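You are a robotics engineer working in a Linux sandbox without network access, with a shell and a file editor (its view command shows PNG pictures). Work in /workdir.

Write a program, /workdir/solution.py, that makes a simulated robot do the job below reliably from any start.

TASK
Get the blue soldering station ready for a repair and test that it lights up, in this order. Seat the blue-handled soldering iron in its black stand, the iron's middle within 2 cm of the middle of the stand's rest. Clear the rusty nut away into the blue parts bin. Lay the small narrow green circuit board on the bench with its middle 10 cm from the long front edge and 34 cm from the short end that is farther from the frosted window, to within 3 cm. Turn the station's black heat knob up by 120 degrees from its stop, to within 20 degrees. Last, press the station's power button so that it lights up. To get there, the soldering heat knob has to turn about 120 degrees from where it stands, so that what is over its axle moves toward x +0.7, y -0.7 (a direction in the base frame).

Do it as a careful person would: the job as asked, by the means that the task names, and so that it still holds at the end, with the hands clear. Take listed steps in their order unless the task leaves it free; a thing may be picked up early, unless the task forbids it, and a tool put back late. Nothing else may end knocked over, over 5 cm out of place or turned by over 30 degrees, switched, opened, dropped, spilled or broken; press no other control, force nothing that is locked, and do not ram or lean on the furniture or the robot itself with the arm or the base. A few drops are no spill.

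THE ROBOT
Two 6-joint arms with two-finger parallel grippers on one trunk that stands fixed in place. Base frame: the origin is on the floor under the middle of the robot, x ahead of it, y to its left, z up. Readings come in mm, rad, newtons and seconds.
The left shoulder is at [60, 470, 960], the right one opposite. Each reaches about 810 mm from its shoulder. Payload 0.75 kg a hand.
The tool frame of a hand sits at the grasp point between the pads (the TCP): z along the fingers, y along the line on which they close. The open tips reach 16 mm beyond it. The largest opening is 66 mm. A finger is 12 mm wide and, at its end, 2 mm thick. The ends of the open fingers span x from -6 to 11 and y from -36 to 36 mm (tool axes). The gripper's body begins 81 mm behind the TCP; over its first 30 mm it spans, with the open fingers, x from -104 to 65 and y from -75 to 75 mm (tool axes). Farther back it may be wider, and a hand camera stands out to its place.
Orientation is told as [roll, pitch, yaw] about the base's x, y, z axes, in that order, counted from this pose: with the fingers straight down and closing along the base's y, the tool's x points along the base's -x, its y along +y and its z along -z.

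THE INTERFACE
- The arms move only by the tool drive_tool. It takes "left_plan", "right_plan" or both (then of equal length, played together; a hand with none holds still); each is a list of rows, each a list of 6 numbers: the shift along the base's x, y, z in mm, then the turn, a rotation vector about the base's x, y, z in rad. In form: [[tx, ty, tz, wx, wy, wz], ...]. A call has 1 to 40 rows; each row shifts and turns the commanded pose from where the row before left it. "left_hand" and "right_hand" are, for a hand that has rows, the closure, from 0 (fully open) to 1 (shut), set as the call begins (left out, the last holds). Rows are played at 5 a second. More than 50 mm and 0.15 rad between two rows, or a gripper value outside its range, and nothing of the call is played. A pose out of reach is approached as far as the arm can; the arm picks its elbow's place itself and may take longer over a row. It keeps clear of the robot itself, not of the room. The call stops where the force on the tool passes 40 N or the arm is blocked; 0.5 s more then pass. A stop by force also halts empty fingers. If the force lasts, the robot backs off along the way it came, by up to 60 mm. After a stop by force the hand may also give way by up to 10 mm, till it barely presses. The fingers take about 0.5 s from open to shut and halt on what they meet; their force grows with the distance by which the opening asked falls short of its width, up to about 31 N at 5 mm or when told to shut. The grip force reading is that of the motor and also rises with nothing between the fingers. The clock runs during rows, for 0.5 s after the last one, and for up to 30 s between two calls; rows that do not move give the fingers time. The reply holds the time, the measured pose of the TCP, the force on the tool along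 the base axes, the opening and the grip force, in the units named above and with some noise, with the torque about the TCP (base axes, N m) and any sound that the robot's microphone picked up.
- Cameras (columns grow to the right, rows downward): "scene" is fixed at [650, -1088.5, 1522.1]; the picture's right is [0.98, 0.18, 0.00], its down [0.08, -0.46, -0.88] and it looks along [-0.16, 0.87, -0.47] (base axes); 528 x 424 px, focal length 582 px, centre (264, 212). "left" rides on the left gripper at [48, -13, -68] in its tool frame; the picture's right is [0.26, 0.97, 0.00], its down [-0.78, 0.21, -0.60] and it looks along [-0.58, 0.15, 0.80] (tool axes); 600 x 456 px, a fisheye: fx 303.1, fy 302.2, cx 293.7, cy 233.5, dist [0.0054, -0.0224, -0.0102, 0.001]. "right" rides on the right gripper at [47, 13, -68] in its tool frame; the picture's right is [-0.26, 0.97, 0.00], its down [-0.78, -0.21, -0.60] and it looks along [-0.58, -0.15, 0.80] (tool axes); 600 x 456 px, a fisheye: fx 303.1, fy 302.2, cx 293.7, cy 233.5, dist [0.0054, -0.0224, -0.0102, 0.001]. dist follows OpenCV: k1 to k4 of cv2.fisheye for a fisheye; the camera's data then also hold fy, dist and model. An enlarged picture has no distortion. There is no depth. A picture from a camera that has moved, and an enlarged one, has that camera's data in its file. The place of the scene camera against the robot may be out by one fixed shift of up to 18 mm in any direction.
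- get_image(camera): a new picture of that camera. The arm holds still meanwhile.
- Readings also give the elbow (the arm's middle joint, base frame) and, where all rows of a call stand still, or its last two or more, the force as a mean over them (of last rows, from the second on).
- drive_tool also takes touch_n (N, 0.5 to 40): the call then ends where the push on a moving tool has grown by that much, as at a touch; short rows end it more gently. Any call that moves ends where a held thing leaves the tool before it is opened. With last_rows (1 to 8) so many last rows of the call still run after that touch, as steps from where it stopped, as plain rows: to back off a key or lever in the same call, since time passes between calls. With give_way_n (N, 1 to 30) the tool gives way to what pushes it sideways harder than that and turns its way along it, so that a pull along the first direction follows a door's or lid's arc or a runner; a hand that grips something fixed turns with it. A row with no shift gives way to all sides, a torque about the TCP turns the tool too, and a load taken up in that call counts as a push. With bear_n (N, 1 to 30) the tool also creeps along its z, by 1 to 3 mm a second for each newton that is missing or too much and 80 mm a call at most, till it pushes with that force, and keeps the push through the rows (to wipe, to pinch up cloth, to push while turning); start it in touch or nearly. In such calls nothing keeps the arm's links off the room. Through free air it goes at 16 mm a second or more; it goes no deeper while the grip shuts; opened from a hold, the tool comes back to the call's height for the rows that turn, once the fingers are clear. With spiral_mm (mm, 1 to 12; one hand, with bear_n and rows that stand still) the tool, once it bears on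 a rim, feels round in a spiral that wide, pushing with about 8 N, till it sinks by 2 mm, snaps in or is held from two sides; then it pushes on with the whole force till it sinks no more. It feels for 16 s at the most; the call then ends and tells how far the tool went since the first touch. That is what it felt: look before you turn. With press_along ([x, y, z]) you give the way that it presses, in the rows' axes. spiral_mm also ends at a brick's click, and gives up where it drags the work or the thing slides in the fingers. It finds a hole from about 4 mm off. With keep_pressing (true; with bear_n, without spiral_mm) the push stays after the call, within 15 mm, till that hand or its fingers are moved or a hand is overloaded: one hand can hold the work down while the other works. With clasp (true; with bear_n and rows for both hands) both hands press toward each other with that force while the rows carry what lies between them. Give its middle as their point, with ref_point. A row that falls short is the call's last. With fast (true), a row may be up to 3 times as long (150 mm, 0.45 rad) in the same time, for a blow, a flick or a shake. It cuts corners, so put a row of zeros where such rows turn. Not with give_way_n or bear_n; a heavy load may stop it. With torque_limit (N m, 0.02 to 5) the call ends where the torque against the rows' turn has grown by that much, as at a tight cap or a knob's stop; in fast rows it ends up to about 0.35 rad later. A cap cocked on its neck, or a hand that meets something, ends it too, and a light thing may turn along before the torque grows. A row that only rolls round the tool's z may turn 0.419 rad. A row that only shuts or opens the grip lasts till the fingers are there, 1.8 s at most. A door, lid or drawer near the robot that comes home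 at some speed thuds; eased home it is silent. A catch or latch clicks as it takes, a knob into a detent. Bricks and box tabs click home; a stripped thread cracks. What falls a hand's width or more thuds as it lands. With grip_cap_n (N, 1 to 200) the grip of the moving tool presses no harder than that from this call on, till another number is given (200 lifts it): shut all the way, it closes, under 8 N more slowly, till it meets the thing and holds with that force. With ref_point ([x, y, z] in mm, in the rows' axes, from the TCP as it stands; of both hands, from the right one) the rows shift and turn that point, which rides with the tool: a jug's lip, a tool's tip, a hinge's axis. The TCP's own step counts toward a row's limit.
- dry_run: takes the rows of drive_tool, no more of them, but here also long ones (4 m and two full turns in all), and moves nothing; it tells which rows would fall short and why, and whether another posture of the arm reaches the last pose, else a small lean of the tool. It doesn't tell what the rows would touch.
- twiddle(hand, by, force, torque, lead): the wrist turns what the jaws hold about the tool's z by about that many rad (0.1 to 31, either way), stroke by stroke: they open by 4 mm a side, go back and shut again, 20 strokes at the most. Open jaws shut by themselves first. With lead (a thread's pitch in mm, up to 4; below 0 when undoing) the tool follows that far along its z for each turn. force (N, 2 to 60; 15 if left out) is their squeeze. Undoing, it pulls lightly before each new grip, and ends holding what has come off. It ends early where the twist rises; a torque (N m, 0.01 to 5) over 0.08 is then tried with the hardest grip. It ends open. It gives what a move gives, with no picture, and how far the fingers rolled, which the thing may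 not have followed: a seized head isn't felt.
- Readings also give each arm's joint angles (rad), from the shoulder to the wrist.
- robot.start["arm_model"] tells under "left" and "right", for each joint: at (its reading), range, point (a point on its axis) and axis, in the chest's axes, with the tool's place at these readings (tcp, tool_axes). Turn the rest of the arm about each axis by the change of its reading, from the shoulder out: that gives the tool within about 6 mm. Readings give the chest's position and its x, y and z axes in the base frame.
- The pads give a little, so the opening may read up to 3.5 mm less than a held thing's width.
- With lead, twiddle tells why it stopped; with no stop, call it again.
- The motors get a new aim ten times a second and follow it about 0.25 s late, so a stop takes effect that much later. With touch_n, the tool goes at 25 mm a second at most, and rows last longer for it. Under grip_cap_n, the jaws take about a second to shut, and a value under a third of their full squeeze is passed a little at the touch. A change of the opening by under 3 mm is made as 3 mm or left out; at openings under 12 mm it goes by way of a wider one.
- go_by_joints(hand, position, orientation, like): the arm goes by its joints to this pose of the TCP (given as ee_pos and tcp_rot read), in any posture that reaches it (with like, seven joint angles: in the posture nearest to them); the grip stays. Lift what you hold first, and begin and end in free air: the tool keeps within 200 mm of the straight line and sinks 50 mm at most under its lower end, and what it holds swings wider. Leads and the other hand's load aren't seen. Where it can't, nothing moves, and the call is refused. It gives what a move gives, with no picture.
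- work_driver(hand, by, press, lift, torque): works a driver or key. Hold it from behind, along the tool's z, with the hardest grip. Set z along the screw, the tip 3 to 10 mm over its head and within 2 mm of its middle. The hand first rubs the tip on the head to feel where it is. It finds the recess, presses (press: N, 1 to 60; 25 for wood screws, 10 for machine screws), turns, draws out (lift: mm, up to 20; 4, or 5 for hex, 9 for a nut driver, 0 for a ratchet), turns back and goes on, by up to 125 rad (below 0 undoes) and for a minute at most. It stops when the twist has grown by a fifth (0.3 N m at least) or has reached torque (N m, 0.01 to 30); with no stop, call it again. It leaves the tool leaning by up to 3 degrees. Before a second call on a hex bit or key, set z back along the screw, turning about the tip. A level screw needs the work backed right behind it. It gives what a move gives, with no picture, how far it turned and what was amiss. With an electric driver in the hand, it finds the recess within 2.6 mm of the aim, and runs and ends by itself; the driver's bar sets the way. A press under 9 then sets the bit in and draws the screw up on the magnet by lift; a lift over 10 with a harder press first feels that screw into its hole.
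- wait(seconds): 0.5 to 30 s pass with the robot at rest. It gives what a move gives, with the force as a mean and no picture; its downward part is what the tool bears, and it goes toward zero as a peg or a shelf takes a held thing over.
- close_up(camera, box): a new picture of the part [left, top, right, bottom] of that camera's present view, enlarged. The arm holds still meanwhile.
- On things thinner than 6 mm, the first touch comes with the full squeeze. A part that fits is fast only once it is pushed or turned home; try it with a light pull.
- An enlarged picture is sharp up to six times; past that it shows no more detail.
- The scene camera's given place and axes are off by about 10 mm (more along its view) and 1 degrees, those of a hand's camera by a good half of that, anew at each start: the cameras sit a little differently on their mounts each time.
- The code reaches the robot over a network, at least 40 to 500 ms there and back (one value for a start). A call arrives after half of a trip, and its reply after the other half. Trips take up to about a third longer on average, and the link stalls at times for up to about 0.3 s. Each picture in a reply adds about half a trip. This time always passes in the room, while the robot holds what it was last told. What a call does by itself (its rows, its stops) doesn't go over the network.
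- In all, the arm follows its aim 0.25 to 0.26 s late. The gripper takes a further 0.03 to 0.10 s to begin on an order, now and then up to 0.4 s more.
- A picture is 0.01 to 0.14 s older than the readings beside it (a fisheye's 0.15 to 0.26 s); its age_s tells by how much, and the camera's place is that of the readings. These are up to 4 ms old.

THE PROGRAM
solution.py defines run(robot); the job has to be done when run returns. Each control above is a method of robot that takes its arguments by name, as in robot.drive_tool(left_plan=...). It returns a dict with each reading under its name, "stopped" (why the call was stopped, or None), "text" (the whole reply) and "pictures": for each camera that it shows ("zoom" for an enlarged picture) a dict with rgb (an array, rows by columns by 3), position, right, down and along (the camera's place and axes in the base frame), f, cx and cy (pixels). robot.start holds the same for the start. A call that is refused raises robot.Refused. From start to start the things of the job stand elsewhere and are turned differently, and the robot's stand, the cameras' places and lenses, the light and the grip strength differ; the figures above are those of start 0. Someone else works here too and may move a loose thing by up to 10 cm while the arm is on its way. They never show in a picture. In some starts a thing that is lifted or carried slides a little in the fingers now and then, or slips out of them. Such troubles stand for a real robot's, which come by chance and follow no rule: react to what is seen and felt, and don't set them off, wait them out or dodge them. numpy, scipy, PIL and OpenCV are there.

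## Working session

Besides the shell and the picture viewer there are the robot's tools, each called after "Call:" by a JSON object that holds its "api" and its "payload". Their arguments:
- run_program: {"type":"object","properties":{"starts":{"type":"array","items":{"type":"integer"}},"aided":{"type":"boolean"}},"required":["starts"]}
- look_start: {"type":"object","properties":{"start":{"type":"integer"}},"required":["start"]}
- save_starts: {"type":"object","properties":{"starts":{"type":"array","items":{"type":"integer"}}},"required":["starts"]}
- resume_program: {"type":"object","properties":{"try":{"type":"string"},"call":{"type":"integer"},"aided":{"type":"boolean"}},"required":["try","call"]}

Start 0 reads:
t: 0.0
left_ee_pos: [300.7, 470.1, 1157.6]
left_tcp_rot: [-0.002, 0.009, -0.002]
left_force: [0.1, 0.5, 0.2]
left_torque: [-0.01, 0.03, -0.05]
left_finger_gap: 65.9
left_finger_force: 0.0
left_joint angles: [-0.002, -0.335, 0.0, 1.585, 0.002, 1.901, -0.003]
left_elbow: [18.1, 469.9, 1263.0]
right_ee_pos: [296.2, -194.3, 1212.2]
right_tcp_rot: [-0.007, 0.007, 0.002]
right_force: [0.5, 1.2, 0.8]
right_torque: [-0.04, 0.0, -0.01]
right_finger_gap: 65.9
right_finger_force: 0.1
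right_joint angles: [0.86, 0.199, 0.0, 0.77, 0.002, 2.183, 0.86]
right_elbow: [136.8, -380.9, 1242.0]
chest position: [-0.0, 0.1, 960.1]
chest axes: [[1.0, -0.0002, 0.0], [0.0002, 1.0, 0.0], [0.0, 0.0, 1.0]]
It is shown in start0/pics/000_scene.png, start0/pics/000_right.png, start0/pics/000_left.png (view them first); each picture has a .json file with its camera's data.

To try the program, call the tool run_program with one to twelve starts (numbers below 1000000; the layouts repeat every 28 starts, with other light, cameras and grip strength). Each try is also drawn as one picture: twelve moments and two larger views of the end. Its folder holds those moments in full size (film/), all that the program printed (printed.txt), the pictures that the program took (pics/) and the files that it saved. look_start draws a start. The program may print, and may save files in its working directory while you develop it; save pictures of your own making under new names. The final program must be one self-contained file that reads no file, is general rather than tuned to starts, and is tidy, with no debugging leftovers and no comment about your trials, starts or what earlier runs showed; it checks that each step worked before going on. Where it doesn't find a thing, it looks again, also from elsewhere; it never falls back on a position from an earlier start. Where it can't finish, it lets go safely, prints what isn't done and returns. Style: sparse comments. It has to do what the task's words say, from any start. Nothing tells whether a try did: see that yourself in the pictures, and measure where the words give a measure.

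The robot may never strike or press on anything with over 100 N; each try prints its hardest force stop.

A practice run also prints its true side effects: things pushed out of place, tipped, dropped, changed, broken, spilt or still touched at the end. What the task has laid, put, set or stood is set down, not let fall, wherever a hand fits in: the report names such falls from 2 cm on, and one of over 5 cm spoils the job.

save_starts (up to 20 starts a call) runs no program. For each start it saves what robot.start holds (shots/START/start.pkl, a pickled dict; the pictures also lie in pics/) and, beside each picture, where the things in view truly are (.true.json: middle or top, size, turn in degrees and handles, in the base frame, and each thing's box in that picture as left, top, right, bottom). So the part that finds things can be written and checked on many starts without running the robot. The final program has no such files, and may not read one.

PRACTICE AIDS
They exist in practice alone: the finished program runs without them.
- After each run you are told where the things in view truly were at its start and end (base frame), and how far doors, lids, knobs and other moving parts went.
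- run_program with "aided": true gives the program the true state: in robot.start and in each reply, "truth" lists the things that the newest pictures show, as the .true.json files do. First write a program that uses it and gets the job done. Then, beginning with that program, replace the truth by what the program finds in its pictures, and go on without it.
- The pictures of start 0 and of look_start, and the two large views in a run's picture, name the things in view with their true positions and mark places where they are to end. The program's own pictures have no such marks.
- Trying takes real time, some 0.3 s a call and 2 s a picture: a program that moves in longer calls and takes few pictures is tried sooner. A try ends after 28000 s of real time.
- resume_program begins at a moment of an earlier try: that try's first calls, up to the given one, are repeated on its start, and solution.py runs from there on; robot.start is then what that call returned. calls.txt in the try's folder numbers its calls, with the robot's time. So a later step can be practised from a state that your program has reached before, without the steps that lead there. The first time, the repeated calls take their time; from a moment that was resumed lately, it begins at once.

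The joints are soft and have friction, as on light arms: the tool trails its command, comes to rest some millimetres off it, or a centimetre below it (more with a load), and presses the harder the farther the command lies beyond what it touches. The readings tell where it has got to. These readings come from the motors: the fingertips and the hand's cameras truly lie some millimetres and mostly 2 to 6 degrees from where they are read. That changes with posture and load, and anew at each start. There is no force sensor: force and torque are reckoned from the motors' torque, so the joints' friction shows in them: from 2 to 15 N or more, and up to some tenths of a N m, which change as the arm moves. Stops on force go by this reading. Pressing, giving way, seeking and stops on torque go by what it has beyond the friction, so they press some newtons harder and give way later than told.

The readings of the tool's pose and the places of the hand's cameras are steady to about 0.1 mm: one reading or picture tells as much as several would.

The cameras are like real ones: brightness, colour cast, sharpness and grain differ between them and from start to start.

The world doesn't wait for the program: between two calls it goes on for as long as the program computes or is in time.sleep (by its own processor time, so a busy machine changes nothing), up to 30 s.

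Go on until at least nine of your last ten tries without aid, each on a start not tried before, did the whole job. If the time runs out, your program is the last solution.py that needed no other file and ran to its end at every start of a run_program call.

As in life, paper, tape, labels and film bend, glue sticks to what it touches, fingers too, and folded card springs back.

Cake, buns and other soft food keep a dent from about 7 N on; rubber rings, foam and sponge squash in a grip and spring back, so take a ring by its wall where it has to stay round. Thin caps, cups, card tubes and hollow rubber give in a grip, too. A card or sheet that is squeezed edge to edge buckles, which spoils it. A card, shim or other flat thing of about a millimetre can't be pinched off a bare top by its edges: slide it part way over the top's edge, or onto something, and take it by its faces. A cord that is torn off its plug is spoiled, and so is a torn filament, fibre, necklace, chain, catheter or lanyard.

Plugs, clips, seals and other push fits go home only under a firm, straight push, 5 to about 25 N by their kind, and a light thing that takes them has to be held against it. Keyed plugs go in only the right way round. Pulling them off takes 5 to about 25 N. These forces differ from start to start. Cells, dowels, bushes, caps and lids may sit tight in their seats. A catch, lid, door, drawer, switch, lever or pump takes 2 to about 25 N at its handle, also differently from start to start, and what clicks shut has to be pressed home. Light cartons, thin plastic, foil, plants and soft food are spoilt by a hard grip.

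```bash
cd /workdir; ls -laR . | head -50; cat start0/pics/*.json; nproc; free -g; python3 -V; pip list 2>/dev/null
```

```text
.:
total 16
drwxr-xr-x  4 agent agent 4096 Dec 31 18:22 .
drwxr-xr-x 22 root  root  4096 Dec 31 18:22 ..
drwxr-xr-x  2 agent agent 4096 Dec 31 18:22 pics
drwxr-xr-x  3 agent agent 4096 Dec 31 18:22 start0

./pics:
total 8
drwxr-xr-x 2 agent agent 4096 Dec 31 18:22 .
drwxr-xr-x 4 agent agent 4096 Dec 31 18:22 ..

./start0:
total 12
drwxr-xr-x 3 agent agent 4096 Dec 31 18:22 .
drwxr-xr-x 4 agent agent 4096 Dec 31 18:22 ..
drwxr-xr-x 2 agent agent 4096 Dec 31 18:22 pics

./start0/pics:
total 1140
drwxr-xr-x 2 agent agent   4096 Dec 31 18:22 .
drwxr-xr-x 3 agent agent   4096 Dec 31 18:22 ..
-rw-r--r-- 1 agent agent    272 Jan  1  1970 000_left.json
-rw-r--r-- 1 agent agent 381589 Jan  1  1970 000_left.png
-rw-r--r-- 1 agent agent    274 Jan  1  1970 000_right.json
-rw-r--r-- 1 agent agent 399135 Jan  1  1970 000_right.png
-rw-r--r-- 1 agent agent    196 Jan  1  1970 000_scene.json
-rw-r--r-- 1 agent agent 360042 Jan  1  1970 000_scene.png
{"position": [253.5, 457.9, 1226.0], "right": [-0.2538, 0.9672, -0.0002], "down": [0.7815, 0.2052, 0.5891], "along": [0.5699, 0.1493, -0.808], "f": 303.1, "cx": 293.7, "cy": 233.5, "fy": 302.2, "dist": [0.0054, -0.0224, -0.0102, 0.001], "model": "fisheye", "age_s": 0.205}{"position": [249.0, -181.4, 1280.6], "right": [0.2553, 0.9668, -0.0099], "down": [0.7808, -0.2001, 0.5918], "along": [0.5701, -0.1588, -0.806], "f": 303.1, "cx": 293.7, "cy": 233.5, "fy": 302.2, "dist": [0.0054, -0.0224, -0.0102, 0.001], "model": "fisheye", "age_s": 0.188}{"position": [650.0, -1088.5, 1522.1], "right": [0.9842, 0.1772, 0.0], "down": [0.0828, -0.4596, -0.8842], "along": [-0.1567, 0.8702, -0.467], "f": 582.5, "cx": 264.0, "cy": 212.0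, "age_s": 0.051}2
               total        used        free      shared  buff/cache   available
Mem:               3           0           3           0           0           3
Swap:              0           0           0
Python 3.13.15
```

View /workdir/start0/pics/000_scene.png

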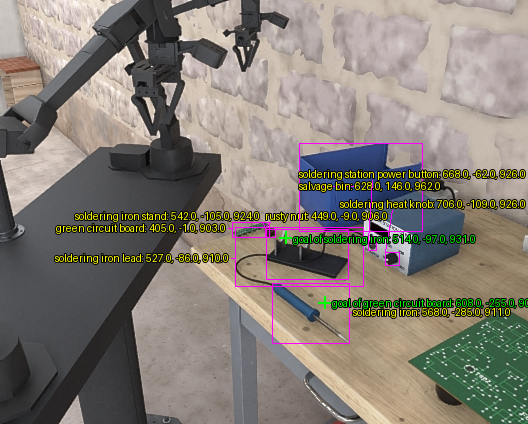

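View /workdir/start0/pics/000_right.png

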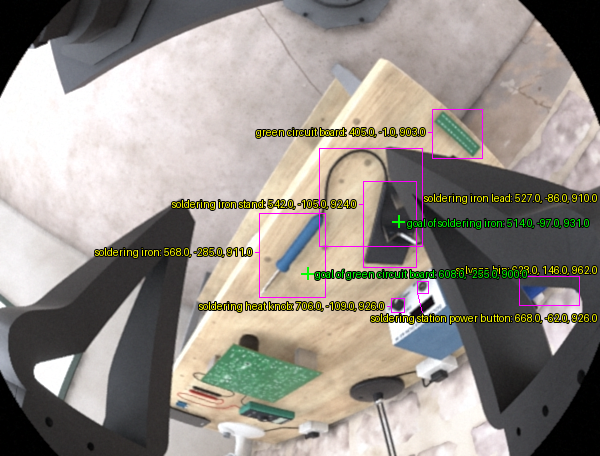

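View /workdir/start0/pics/000_left.png

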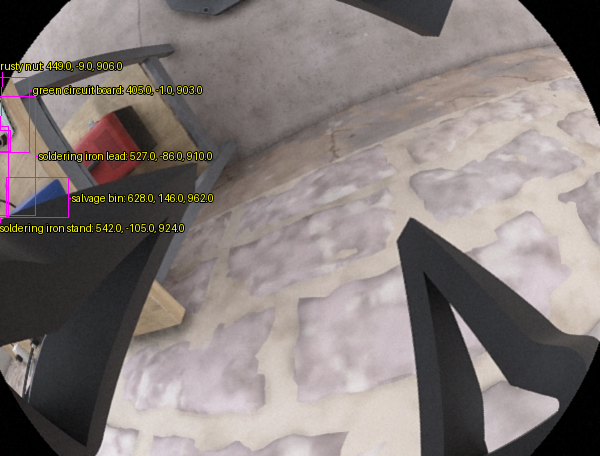

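Call:
{"api": "save_starts", "payload": {"starts": [0,1,2,3,4,5,6,7,8,9,10,11,12,13,14,15,16,17,18,19]}}

```text
shots/0: start.pkl, pics/000_scene.true.json, pics/000_right.true.json, pics/000_left.true.json
shots/1: start.pkl, pics/000_scene.true.json, pics/000_right.true.json, pics/000_left.true.json
shots/2: start.pkl, pics/000_scene.true.json, pics/000_right.true.json, pics/000_left.true.json
shots/3: start.pkl, pics/000_scene.true.json, pics/000_right.true.json, pics/000_left.true.json
shots/4: start.pkl, pics/000_scene.true.json, pics/000_right.true.json, pics/000_left.true.json
shots/5: start.pkl, pics/000_scene.true.json, pics/000_right.true.json, pics/000_left.true.json
shots/6: start.pkl, pics/000_scene.true.json, pics/000_right.true.json, pics/000_left.true.json
shots/7: start.pkl, pics/000_scene.true.json, pics/000_right.true.json, pics/000_left.true.json
shots/8: start.pkl, pics/000_scene.true.json, pics/000_right.true.json, pics/000_left.true.json
shots/9: start.pkl, pics/000_scene.true.json, pics/000_right.true.json, pics/000_left.true.json
shots/10: start.pkl, pics/000_scene.true.json, pics/000_right.true.json, pics/000_left.true.json
shots/11: start.pkl, pics/000_scene.true.json, pics/000_right.true.json, pics/000_left.true.json
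shots/12: start.pkl, pics/000_scene.true.json, pics/000_right.true.json, pics/000_left.true.json
shots/13: start.pkl, pics/000_scene.true.json, pics/000_right.true.json, pics/000_left.true.json
shots/14: start.pkl, pics/000_scene.true.json, pics/000_right.true.json, pics/000_left.true.json
shots/15: start.pkl, pics/000_scene.true.json, pics/000_right.true.json, pics/000_left.true.json
shots/16: start.pkl, pics/000_scene.true.json, pics/000_right.true.json, pics/000_left.true.json
shots/17: start.pkl, pics/000_scene.true.json, pics/000_right.true.json, pics/000_left.true.json
shots/18: start.pkl, pics/000_scene.true.json, pics/000_right.true.json, pics/000_left.true.json
shots/19: start.pkl, pics/000_scene.true.json, pics/000_right.true.json, pics/000_left.true.json
```

Call:
{"api": "look_start", "payload": {"start": 1}}

```text
t: 0.0
left_ee_pos: [300.7, 469.5, 1158.1]
left_tcp_rot: [0.002, 0.007, 0.0]
left_force: [0.1, -1.2, 0.2]
left_torque: [0.02, 0.02, 0.02]
left_finger_gap: 65.9
left_finger_force: 0.0
left_joint angles: [0.002, -0.335, 0.0, 1.585, -0.002, 1.901, 0.002]
left_elbow: [17.9, 470.0, 1263.0]
right_ee_pos: [296.0, -195.1, 1212.4]
right_tcp_rot: [-0.007, 0.005, 0.0]
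right_force: [0.5, 0.3, 1.7]
right_torque: [0.0, -0.03, 0.0]
right_finger_gap: 65.9
right_finger_force: 0.0
right_joint angles: [0.86, 0.195, 0.0, 0.775, 0.0, 2.18, 0.86]
right_elbow: [135.8, -381.2, 1243.2]
chest position: [-0.0, 0.0, 960.1]
chest axes: [[1.0, -0.0002, 0.0], [0.0002, 1.0, 0.0], [0.0, 0.0, 1.0]]
pictures: runs/002_start1/pics/000_scene.png, runs/002_start1/pics/000_right.png, runs/002_start1/pics/000_left.png
```

Call:
{"api": "save_starts", "payload": {"starts": [20,21,22,23,24,25,26,27,28,29,30,31,32,33,34,35,36,37,38,39]}}

```text
shots/20: start.pkl, pics/000_scene.true.json, pics/000_right.true.json, pics/000_left.true.json
shots/21: start.pkl, pics/000_scene.true.json, pics/000_right.true.json, pics/000_left.true.json
shots/22: start.pkl, pics/000_scene.true.json, pics/000_right.true.json, pics/000_left.true.json
shots/23: start.pkl, pics/000_scene.true.json, pics/000_right.true.json, pics/000_left.true.json
shots/24: start.pkl, pics/000_scene.true.json, pics/000_right.true.json, pics/000_left.true.json
shots/25: start.pkl, pics/000_scene.true.json, pics/000_right.true.json, pics/000_left.true.json
shots/26: start.pkl, pics/000_scene.true.json, pics/000_right.true.json, pics/000_left.true.json
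shots/27: start.pkl, pics/000_scene.true.json, pics/000_right.true.json, pics/000_left.true.json
shots/28: start.pkl, pics/000_scene.true.json, pics/000_right.true.json, pics/000_left.true.json
shots/29: start.pkl, pics/000_scene.true.json, pics/000_right.true.json, pics/000_left.true.json
shots/30: start.pkl, pics/000_scene.true.json, pics/000_right.true.json, pics/000_left.true.json
shots/31: start.pkl, pics/000_scene.true.json, pics/000_right.true.json, pics/000_left.true.json
shots/32: start.pkl, pics/000_scene.true.json, pics/000_right.true.json, pics/000_left.true.json
shots/33: start.pkl, pics/000_scene.true.json, pics/000_right.true.json, pics/000_left.true.json
shots/34: start.pkl, pics/000_scene.true.json, pics/000_right.true.json, pics/000_left.true.json
shots/35: start.pkl, pics/000_scene.true.json, pics/000_right.true.json, pics/000_left.true.json
shots/36: start.pkl, pics/000_scene.true.json, pics/000_right.true.json, pics/000_left.true.json
shots/37: start.pkl, pics/000_scene.true.json, pics/000_right.true.json, pics/000_left.true.json
shots/38: start.pkl, pics/000_scene.true.json, pics/000_right.true.json, pics/000_left.true.json
shots/39: start.pkl, pics/000_scene.true.json, pics/000_right.true.json, pics/000_left.true.json
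```

```bash
cd /workdir; cat shots/0/pics/000_scene.true.json; echo; python3 -c "
import pickle
d=pickle.load(open('shots/0/start.pkl','rb'))
for k,v in d.items():
    if k=='pictures':
        for c,p in v.items(): print(c,{a:(b if a!='rgb' else b.shape) for a,b in p.items()})
    else: print(k,v)
"; python3 -c "import cv2,scipy,numpy;print(cv2.__version__,scipy.__version__,numpy.__version__)"; python3 -c "import torch"; python3 -c "import sklearn"; python3 -c "import matplotlib"; which gcc g++ cc
```

```text
{"time_s": 0.0, "things": [{"name": "soldering iron", "centre": [568.0, -285.0, 911.0], "size": [204.0, 24.0, 24.0], "yaw": -44.0, "tilt": 23, "foot_top_z": [893.0, 929.0], "box": [272, 283, 349, 343]}, {"name": "iron stand", "top": [514.0, -97.0, 931.0], "size": [40.0, 80.0], "yaw": -107.0}, {"name": "rusty nut", "centre": [449.0, -9.0, 906.0], "size": [24.0, 21.0, 12.0], "yaw": 21.0, "tilt": 0, "foot_top_z": [900.0, 912.0], "box": [265, 227, 275, 237]}, {"name": "salvage bin", "centre": [628.0, 146.0, 962.0], "size": [150.0, 235.0, 125.0], "yaw": 123.0, "tilt": 0, "foot_top_z": [900.0, 1025.0], "handles": [[724.0, 208.0, 965.0]], "box": [299, 143, 422, 231]}, {"name": "green circuit board", "centre": [405.0, -1.0, 903.0], "size": [85.0, 20.0, 7.0], "yaw": 45.0, "tilt": 0, "foot_top_z": [900.0, 907.0], "box": [232, 222, 269, 237]}, {"name": "soldering heat knob", "centre": [706.0, -109.0, 926.0], "handles": [[705.0, -109.0, 926.0]], "moves": "turns", "axis": [0.71, 0.71, 0.0], "pivot": [711.0, -104.0, 926.0], "now": 0.0, "shut_open": [0.0, 240.0], "box": [385, 252, 399, 265]}, {"name": "soldering station power button", "centre": [668.0, -62.0, 926.0], "handles": [[667.0, -63.0, 926.0]], "moves": "slides", "axis": [0.71, 0.71, 0.0], "now": -0.0, "shut_open": [0.0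, 2.0], "box": [368, 240, 376, 250]}, {"name": "soldering iron lead", "centre": [527.0, -86.0, 910.0], "corners": [[611.0, 36.0, 905.0], [407.0, -150.0, 904.0], [495.0, -213.0, 909.0], [678.0, -7.0, 915.0]], "top_z": 919.0, "box": [235, 227, 363, 286]}, {"name": "soldering iron stand", "centre": [542.0, -105.0, 924.0], "size": [70.0, 150.0, 49.0], "yaw": -107.0, "tilt": 0, "foot_top_z": [900.0, 949.0], "box": [266, 229, 348, 279]}]}
stopped None
text t: 0.0
left_ee_pos: [300.7, 470.1, 1157.6]
left_tcp_rot: [-0.002, 0.009, -0.002]
left_force: [0.1, 0.5, 0.2]
left_torque: [-0.01, 0.03, -0.05]
left_finger_gap: 65.9
left_finger_force: 0.0
left_joint angles: [-0.002, -0.335, 0.0, 1.585, 0.002, 1.901, -0.003]
left_elbow: [18.1, 469.9, 1263.0]
right_ee_pos: [296.2, -194.3, 1212.2]
right_tcp_rot: [-0.007, 0.007, 0.002]
right_force: [0.5, 1.2, 0.8]
right_torque: [-0.04, 0.0, -0.01]
right_finger_gap: 65.9
right_finger_force: 0.1
right_joint angles: [0.86, 0.199, 0.0, 0.77, 0.002, 2.183, 0.86]
right_elbow: [136.8, -380.9, 1242.0]
chest position: [-0.0, 0.1, 960.1]
chest axes: [[1.0, -0.0002, 0.0], [0.0002, 1.0, 0.0], [0.0, 0.0, 1.0]]
t 0.0
left_ee_pos [300.7, 470.1, 1157.6]
left_tcp_rot [-0.002, 0.009, -0.002]
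left_force [0.1, 0.5, 0.2]
left_torque [-0.01, 0.03, -0.05]
left_finger_gap 65.9
left_finger_force 0.0
left_joint angles [-0.002, -0.335, 0.0, 1.585, 0.002, 1.901, -0.003]
left_elbow [18.1, 469.9, 1263.0]
right_ee_pos [296.2, -194.3, 1212.2]
right_tcp_rot [-0.007, 0.007, 0.002]
right_force [0.5, 1.2, 0.8]
right_torque [-0.04, 0.0, -0.01]
right_finger_gap 65.9
right_finger_force 0.1
right_joint angles [0.86, 0.199, 0.0, 0.77, 0.002, 2.183, 0.86]
right_elbow [136.8, -380.9, 1242.0]
chest position [-0.0, 0.1, 960.1]
chest axes [[1.0, -0.0002, 0.0], [0.0002, 1.0, 0.0], [0.0, 0.0, 1.0]]
scene {'position': array([  650. , -1088.5,  1522.1]), 'right': array([0.9842, 0.1772, 0.    ]), 'down': array([ 0.0828, -0.4596, -0.8842]), 'along': array([-0.1567,  0.8702, -0.467 ]), 'f': 582.5, 'cx': 264.0, 'cy': 212.0, 'age_s': 0.051, 'rgb': (424, 528, 3)}
right {'position': array([ 249. , -181.4, 1280.6]), 'right': array([ 0.2553,  0.9668, -0.0099]), 'down': array([ 0.7808, -0.2001,  0.5918]), 'along': array([ 0.5701, -0.1588, -0.806 ]), 'f': 303.1, 'cx': 293.7, 'cy': 233.5, 'fy': 302.2, 'dist': array([ 0.0054, -0.0224, -0.0102,  0.001 ]), 'model': 'fisheye', 'age_s': 0.188, 'rgb': (456, 600, 3)}
left {'position': array([ 253.5,  457.9, 1226. ]), 'right': array([-2.538e-01,  9.672e-01, -2.000e-04]), 'down': array([0.7815, 0.2052, 0.5891]), 'along': array([ 0.5699,  0.1493, -0.808 ]), 'f': 303.1, 'cx': 293.7, 'cy': 233.5, 'fy': 302.2, 'dist': array([ 0.0054, -0.0224, -0.0102,  0.001 ]), 'model': 'fisheye', 'age_s': 0.205, 'rgb': (456, 600, 3)}
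arm_model {'left': {'at': [-0.00175, -0.3351, 0.0, 1.58528, 0.0014, 1.90031, -0.00332], 'range': [[-3.05433, 3.05433], [-1.81514, 1.22173], [0.0, 0.0], [0.03491, 3.10669], [-3.05433, 3.05433], [-1.8326, 2.19911], [-3.05433, 3.05433]], 'point': [[60.0, 470.0, -48.0], [60.0, 470.0, 0.0], [60.0, 470.0, 0.0], [17.6, 469.9, 302.9], [207.4, 470.3, 365.9], [302.3, 470.4, 397.4], [301.3, 470.3, 292.7]], 'axis': [[0.0, 0.0, -1.0], [-0.0017, 1.0, 0.0], [0.0, 0.0, 0.0], [-0.0017, 1.0, 0.0], [-0.949, -0.0017, -0.3151], [-0.0013, 1.0, -0.0012], [0.0089, 0.0013, 1.0]], 'slides': [False, False, False, False, False, False, False], 'tcp': [300.6, 470.2, 197.7], 'tool_axes': [[-1.0, 0.0012, 0.0081], [0.0012, 1.0, -0.0013], [-0.0081, -0.0013, -1.0]]}, 'right': {'at': [0.86132, 0.19932, 0.0, 0.76969, 0.00262, 2.18306, 0.85992], 'range': [[-3.05433, 3.05433], [-1.81514, 1.22173], [0.0, 0.0], [0.03491, 3.10669], [-3.05433, 3.05433], [-1.8326, 2.19911], [-3.05433, 3.05433]], 'point': [[60.0, -470.0, -48.1], [60.0, -470.0, 0.0], [60.0, -470.0, 0.0], [136.7, -380.6, 282.3], [244.2, -255.6, 395.5], [297.9, -193.0, 452.1], [297.0, -193.7, 347.3]], 'axis': [[0.0, 0.0, 1.0], [-0.7586, 0.6515, 0.0], [0.0, 0.0, 0.0], [-0.7586, 0.6515, 0.0], [0.5371, 0.6254, 0.566], [-0.7596, 0.6504, 0.0021], [-0.0084, -0.0066, -0.9999]], 'slides': [False, False, False, False, False, False, False], 'tcp': [296.3, -194.3, 252.3], 'tool_axes': [[-1.0, -0.002, 0.0077], [-0.002, 1.0, -0.0066], [-0.0076, -0.0066, -0.9999]]}}
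4.12.0 1.16.1 2.3.5Traceback (most recent call last):
  File "<string>", line 1, in <module>
    import torch
ModuleNotFoundError: No module named 'torch'
Traceback (most recent call last):
  File "<string>", line 1, in <module>
    import sklearn
ModuleNotFoundError: No module named 'sklearn'
Traceback (most recent call last):
  File "<string>", line 1, in <module>
    import matplotlib
ModuleNotFoundError: No module named 'matplotlib'
which: no gcc in (/usr/local/sbin:/usr/local/bin:/usr/sbin:/usr/bin:/sbin:/bin)
which: no g++ in (/usr/local/sbin:/usr/local/bin:/usr/sbin:/usr/bin:/sbin:/bin)
which: no cc in (/usr/local/sbin:/usr/local/bin:/usr/sbin:/usr/bin:/sbin:/bin)
```

```bash
cd /workdir; mkdir -p dev; cat > dev/mont.py <<'E'
import cv2, numpy as np, sys
def mont(ims, cols, out, scale=1.0, labels=None):
    ims=[cv2.imread(i) if isinstance(i,str) else i for i in ims]
    h=max(i.shape[0] for i in ims); w=max(i.shape[1] for i in ims)
    rows=(len(ims)+cols-1)//cols
    M=np.zeros((rows*h,cols*w,3),np.uint8)
    for k,i in enumerate(ims):
        i=i.copy()
        if labels: cv2.putText(i,str(labels[k]),(5,20),0,0.6,(0,0,255),2)
        M[k//cols*h:k//cols*h+i.shape[0],k%cols*w:k%cols*w+i.shape[1]]=i
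    if scale!=1: M=cv2.resize(M,None,fx=scale,fy=scale,interpolation=cv2.INTER_AREA if scale<1 else cv2.INTER_CUBIC)
    cv2.imwrite(out,M)
if __name__=='__main__':
    out=sys.argv[1]; cols=int(sys.argv[2]); sc=float(sys.argv[3]); fs=sys.argv[4:]
    mont(fs,cols,out,sc,[f.split('/')[-3][-10:]+'/'+f.split('/')[-1][:-4] if f.count('/')>1 else f for f in fs])
E
python3 - <<'E'
import sys; sys.path.insert(0,'dev')
from mont import *
import json
for a in range(0,28,12):
    r=list(range(a,min(a+12,28)))
    mont([f'shots/{i}/pics/000_scene.png' for i in r],4,f'dev/m_scene{a}.png',0.9,r)
    mont([f'shots/{i}/pics/000_right.png' for i in r],4,f'dev/m_right{a}.png',0.8,r)
for i in range(40):
    T={}
    for c in ['scene','right','left']:
        for t in json.load(open(f'shots/{i}/pics/000_{c}.true.json'))['things']: T[t['name']]=t
    s=f'{i:2d}'
    for n,k in [('soldering iron','iron'),('soldering iron stand','stand'),('rusty nut','nut'),('salvage bin','bin'),('green circuit board','pcb'),('soldering heat knob','knob'),('soldering station power button','btn')]:
        t=T.get(n)
        if t is None: s+=f' {k}:--'; continue
        s+=f" {k}:{[int(x) for x in t['centre']]}"+(f"y{int(t['yaw'])}" if 'yaw' in t else f"a{t['axis'][:2]}" if k=='knob' else '')
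    print(s)
E
```

```text
 0 iron:[568, -285, 911]y-44 stand:[542, -105, 924]y-107 nut:[449, -9, 906]y21 bin:[628, 146, 962]y123 pcb:[405, -1, 903]y45 knob:[706, -109, 926]a[0.71, 0.71] btn:[668, -62, 926]
 1 iron:[604, -278, 911]y-45 stand:[408, -117, 924]y-8 nut:[407, 53, 906]y-155 bin:[589, 167, 962]y128 pcb:[321, -13, 903]y45 knob:[671, -73, 926]a[0.71, 0.71] btn:[632, -27, 926]
 2 iron:[695, -147, 911]y-45 stand:[439, -124, 924]y-44 nut:[491, -4, 906]y-72 bin:[598, 112, 962]y-43 pcb:[363, -110, 903]y45 knob:[706, -108, 926]a[0.71, 0.71] btn:[668, -62, 926]
 3 iron:[500, -376, 911]y-45 stand:[340, -196, 924]y27 nut:[322, -33, 906]y-150 bin:[535, 105, 962]y-41 pcb:[252, -132, 903]y45 knob:[600, -144, 926]a[0.71, 0.71] btn:[562, -98, 926]
 4 iron:[620, -302, 911]y-44 stand:[452, -166, 924]y-31 nut:[396, -40, 906]y-173 bin:[566, 113, 962]y135 pcb:[339, -93, 903]y45 knob:[635, -109, 926]a[0.71, 0.71] btn:[597, -62, 926]
 5 iron:[533, -244, 911]y-45 stand:-- nut:[449, 28, 906]y-42 bin:[566, 113, 962]y135 pcb:[317, -91, 903]y45 knob:[635, -108, 926]a[0.71, 0.71] btn:[597, -62, 926]
 6 iron:[663, -184, 911]y-46 stand:[370, -125, 924]y-46 nut:[354, -6, 906]y-114 bin:[566, 113, 962]y135 pcb:[442, -12, 903]y45 knob:[635, -109, 926]a[0.71, 0.71] btn:[597, -62, 926]
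 7 iron:[490, -297, 911]y-45 stand:[297, -182, 924]y54 nut:[364, -45, 906]y-112 bin:[530, 78, 962]y135 pcb:[282, -46, 903]y45 knob:[600, -144, 926]a[0.71, 0.71] btn:[562, -98, 926]
 8 iron:[597, -289, 911]y-45 stand:-- nut:[470, 132, 906]y-177 bin:[616, 204, 962]y134 pcb:[402, 36, 903]y45 knob:[706, -38, 926]a[0.71, 0.71] btn:[668, 9, 926]
 9 iron:[666, -244, 911]y-45 stand:[403, -170, 924]y-29 nut:[392, -62, 906]y122 bin:[566, 113, 962]y135 pcb:[311, -35, 903]y45 knob:[635, -108, 926]a[0.71, 0.71] btn:[597, -62, 926]
10 iron:[622, -118, 912]y-45 stand:-- nut:[377, -2, 906]y33 bin:[550, 146, 962]y-51 pcb:[335, 7, 903]y45 knob:[635, -108, 926]a[0.71, 0.71] btn:[597, -62, 926]
11 iron:[589, -178, 911]y-45 stand:-- nut:[392, 37, 906]y-133 bin:[592, 175, 962]y136 pcb:[346, -73, 903]y45 knob:[671, -73, 926]a[0.71, 0.71] btn:[632, -27, 926]
12 iron:[626, -374, 911]y-44 stand:-- nut:[422, -21, 906]y1 bin:[607, 135, 962]y142 pcb:[361, -60, 903]y45 knob:[706, -108, 926]a[0.71, 0.71] btn:[668, -62, 926]
13 iron:[585, -314, 911]y-45 stand:-- nut:[299, -26, 906]y44 bin:[601, 148, 962]y135 pcb:[407, 16, 903]y45 knob:[671, -73, 926]a[0.71, 0.71] btn:[632, -27, 926]
14 iron:[563, -388, 911]y-45 stand:[442, -121, 924]y-60 nut:[395, -45, 906]y89 bin:[539, 126, 962]y-37 pcb:[327, -14, 903]y45 knob:[635, -109, 926]a[0.71, 0.71] btn:[597, -62, 926]
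15 iron:[507, -387, 911]y-45 stand:[424, -203, 924]y-132 nut:[409, -100, 906]y125 bin:[566, 42, 962]y135 pcb:[359, -98, 903]y45 knob:[635, -179, 926]a[0.71, 0.71] btn:[597, -133, 926]
16 iron:[530, -343, 911]y-45 stand:[380, -164, 924]y139 nut:[457, -61, 906]y38 bin:[566, 113, 962]y135 pcb:[383, -57, 903]y45 knob:[635, -109, 926]a[0.71, 0.71] btn:[597, -62, 926]
17 iron:[482, -383, 911]y-44 stand:[460, -156, 924]y102 nut:[407, -13, 906]y-51 bin:[566, 42, 962]y135 pcb:[338, -132, 903]y45 knob:[635, -179, 926]a[0.71, 0.71] btn:[597, -133, 926]
18 iron:[642, -229, 911]y-45 stand:-- nut:[434, 105, 906]y-65 bin:[636, 184, 962]y135 pcb:[348, 4, 903]y45 knob:[706, -38, 926]a[0.71, 0.71] btn:[668, 9, 926]
19 iron:[576, -301, 911]y-44 stand:[516, -28, 924]y-106 nut:[388, 44, 906]y20 bin:[600, 188, 962]y135 pcb:[329, -47, 903]y45 knob:[671, -73, 926]a[0.71, 0.71] btn:[632, -27, 926]
20 iron:[509, -286, 911]y-45 stand:[431, -57, 924]y135 nut:[429, 44, 906]y-124 bin:[566, 113, 962]y135 pcb:[285, -60, 903]y45 knob:[635, -109, 926]a[0.71, 0.71] btn:[597, -62, 926]
21 iron:[693, -233, 911]y-45 stand:[453, -108, 924]y112 nut:[379, -4, 906]y140 bin:[566, 113, 962]y135 pcb:[326, -97, 903]y45 knob:[635, -109, 926]a[0.71, 0.71] btn:[597, -62, 926]
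22 iron:[570, -350, 911]y-45 stand:[404, -193, 924]y94 nut:[373, -74, 906]y-35 bin:[537, 54, 962]y143 pcb:[287, -158, 903]y45 knob:[635, -179, 926]a[0.71, 0.71] btn:[597, -133, 926]
23 iron:[524, -340, 911]y-45 stand:[352, -192, 924]y60 nut:[374, -80, 906]y-136 bin:[495, 102, 962]y136 pcb:[418, -86, 903]y45 knob:[600, -144, 926]a[0.71, 0.71] btn:[562, -98, 926]
24 iron:[558, -200, 911]y-44 stand:[363, -182, 924]y-126 nut:[423, -30, 906]y-12 bin:[566, 113, 962]y135 pcb:[285, -54, 903]y45 knob:[635, -108, 926]a[0.71, 0.71] btn:[597, -62, 926]
25 iron:[526, -350, 911]y-45 stand:[426, -133, 924]y-51 nut:[421, 15, 906]y-59 bin:[564, 146, 962]y130 pcb:[352, 28, 903]y45 knob:[635, -109, 926]a[0.71, 0.71] btn:[597, -62, 926]
26 iron:[572, -284, 911]y-43 stand:[470, -145, 924]y-45 nut:[457, -40, 906]y-91 bin:[572, 73, 962]y-41 pcb:[399, -101, 903]y45 knob:[671, -144, 926]a[0.71, 0.71] btn:[632, -98, 926]
27 iron:[571, -389, 911]y-45 stand:[374, -196, 924]y153 nut:[460, -55, 906]y-32 bin:[566, 42, 962]y135 pcb:[310, -121, 903]y45 knob:[635, -179, 926]a[0.71, 0.71] btn:[597, -133, 926]
28 iron:[568, -285, 911]y-44 stand:-- nut:[449, -9, 906]y21 bin:[628, 146, 962]y123 pcb:[405, -1, 903]y45 knob:[706, -108, 926]a[0.71, 0.71] btn:[668, -62, 926]
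29 iron:[604, -278, 911]y-45 stand:[408, -117, 924]y-8 nut:[407, 53, 906]y-155 bin:[589, 167, 962]y128 pcb:[321, -13, 903]y45 knob:[671, -73, 926]a[0.71, 0.71] btn:[632, -27, 926]
30 iron:[695, -147, 911]y-45 stand:[439, -124, 924]y-44 nut:[491, -4, 906]y-72 bin:[598, 112, 962]y-43 pcb:[363, -110, 903]y45 knob:[706, -108, 926]a[0.71, 0.71] btn:[668, -62, 926]
31 iron:[500, -376, 911]y-45 stand:[340, -196, 924]y27 nut:[322, -33, 906]y-150 bin:[535, 105, 962]y-41 pcb:[252, -132, 903]y45 knob:[600, -144, 926]a[0.71, 0.71] btn:[562, -97, 926]
32 iron:[620, -302, 911]y-44 stand:[452, -166, 924]y-31 nut:[396, -40, 906]y-173 bin:[566, 113, 962]y135 pcb:[339, -93, 903]y45 knob:[635, -109, 926]a[0.71, 0.71] btn:[597, -62, 926]
33 iron:[533, -244, 911]y-45 stand:[419, -92, 924]y-55 nut:[449, 27, 906]y-42 bin:[566, 113, 962]y135 pcb:[317, -91, 903]y45 knob:[635, -109, 926]a[0.71, 0.71] btn:[597, -62, 926]
34 iron:[663, -183, 911]y-46 stand:[371, -124, 924]y-46 nut:[354, -6, 906]y-114 bin:[566, 113, 962]y135 pcb:[442, -12, 903]y45 knob:[635, -108, 926]a[0.71, 0.71] btn:[597, -62, 926]
35 iron:[490, -297, 911]y-45 stand:[297, -182, 924]y54 nut:[364, -45, 906]y-112 bin:[530, 78, 962]y135 pcb:[282, -46, 903]y45 knob:[600, -144, 926]a[0.71, 0.71] btn:[562, -97, 926]
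36 iron:[597, -289, 911]y-45 stand:-- nut:[470, 132, 906]y-177 bin:[616, 204, 962]y134 pcb:[402, 36, 903]y45 knob:[706, -38, 926]a[0.71, 0.71] btn:[668, 9, 926]
37 iron:[666, -244, 911]y-45 stand:-- nut:[392, -62, 906]y122 bin:[566, 113, 962]y135 pcb:[311, -35, 903]y45 knob:[635, -109, 926]a[0.71, 0.71] btn:[597, -62, 926]
38 iron:[622, -118, 912]y-45 stand:[424, -120, 924]y122 nut:[377, -2, 906]y33 bin:[550, 146, 962]y-51 pcb:[335, 7, 903]y45 knob:[635, -108, 926]a[0.71, 0.71] btn:[597, -62, 926]
39 iron:[589, -178, 911]y-45 stand:-- nut:[392, 37, 906]y-133 bin:[592, 175, 962]y136 pcb:[346, -73, 903]y45 knob:[671, -73, 926]a[0.71, 0.71] btn:[632, -27, 926]
```

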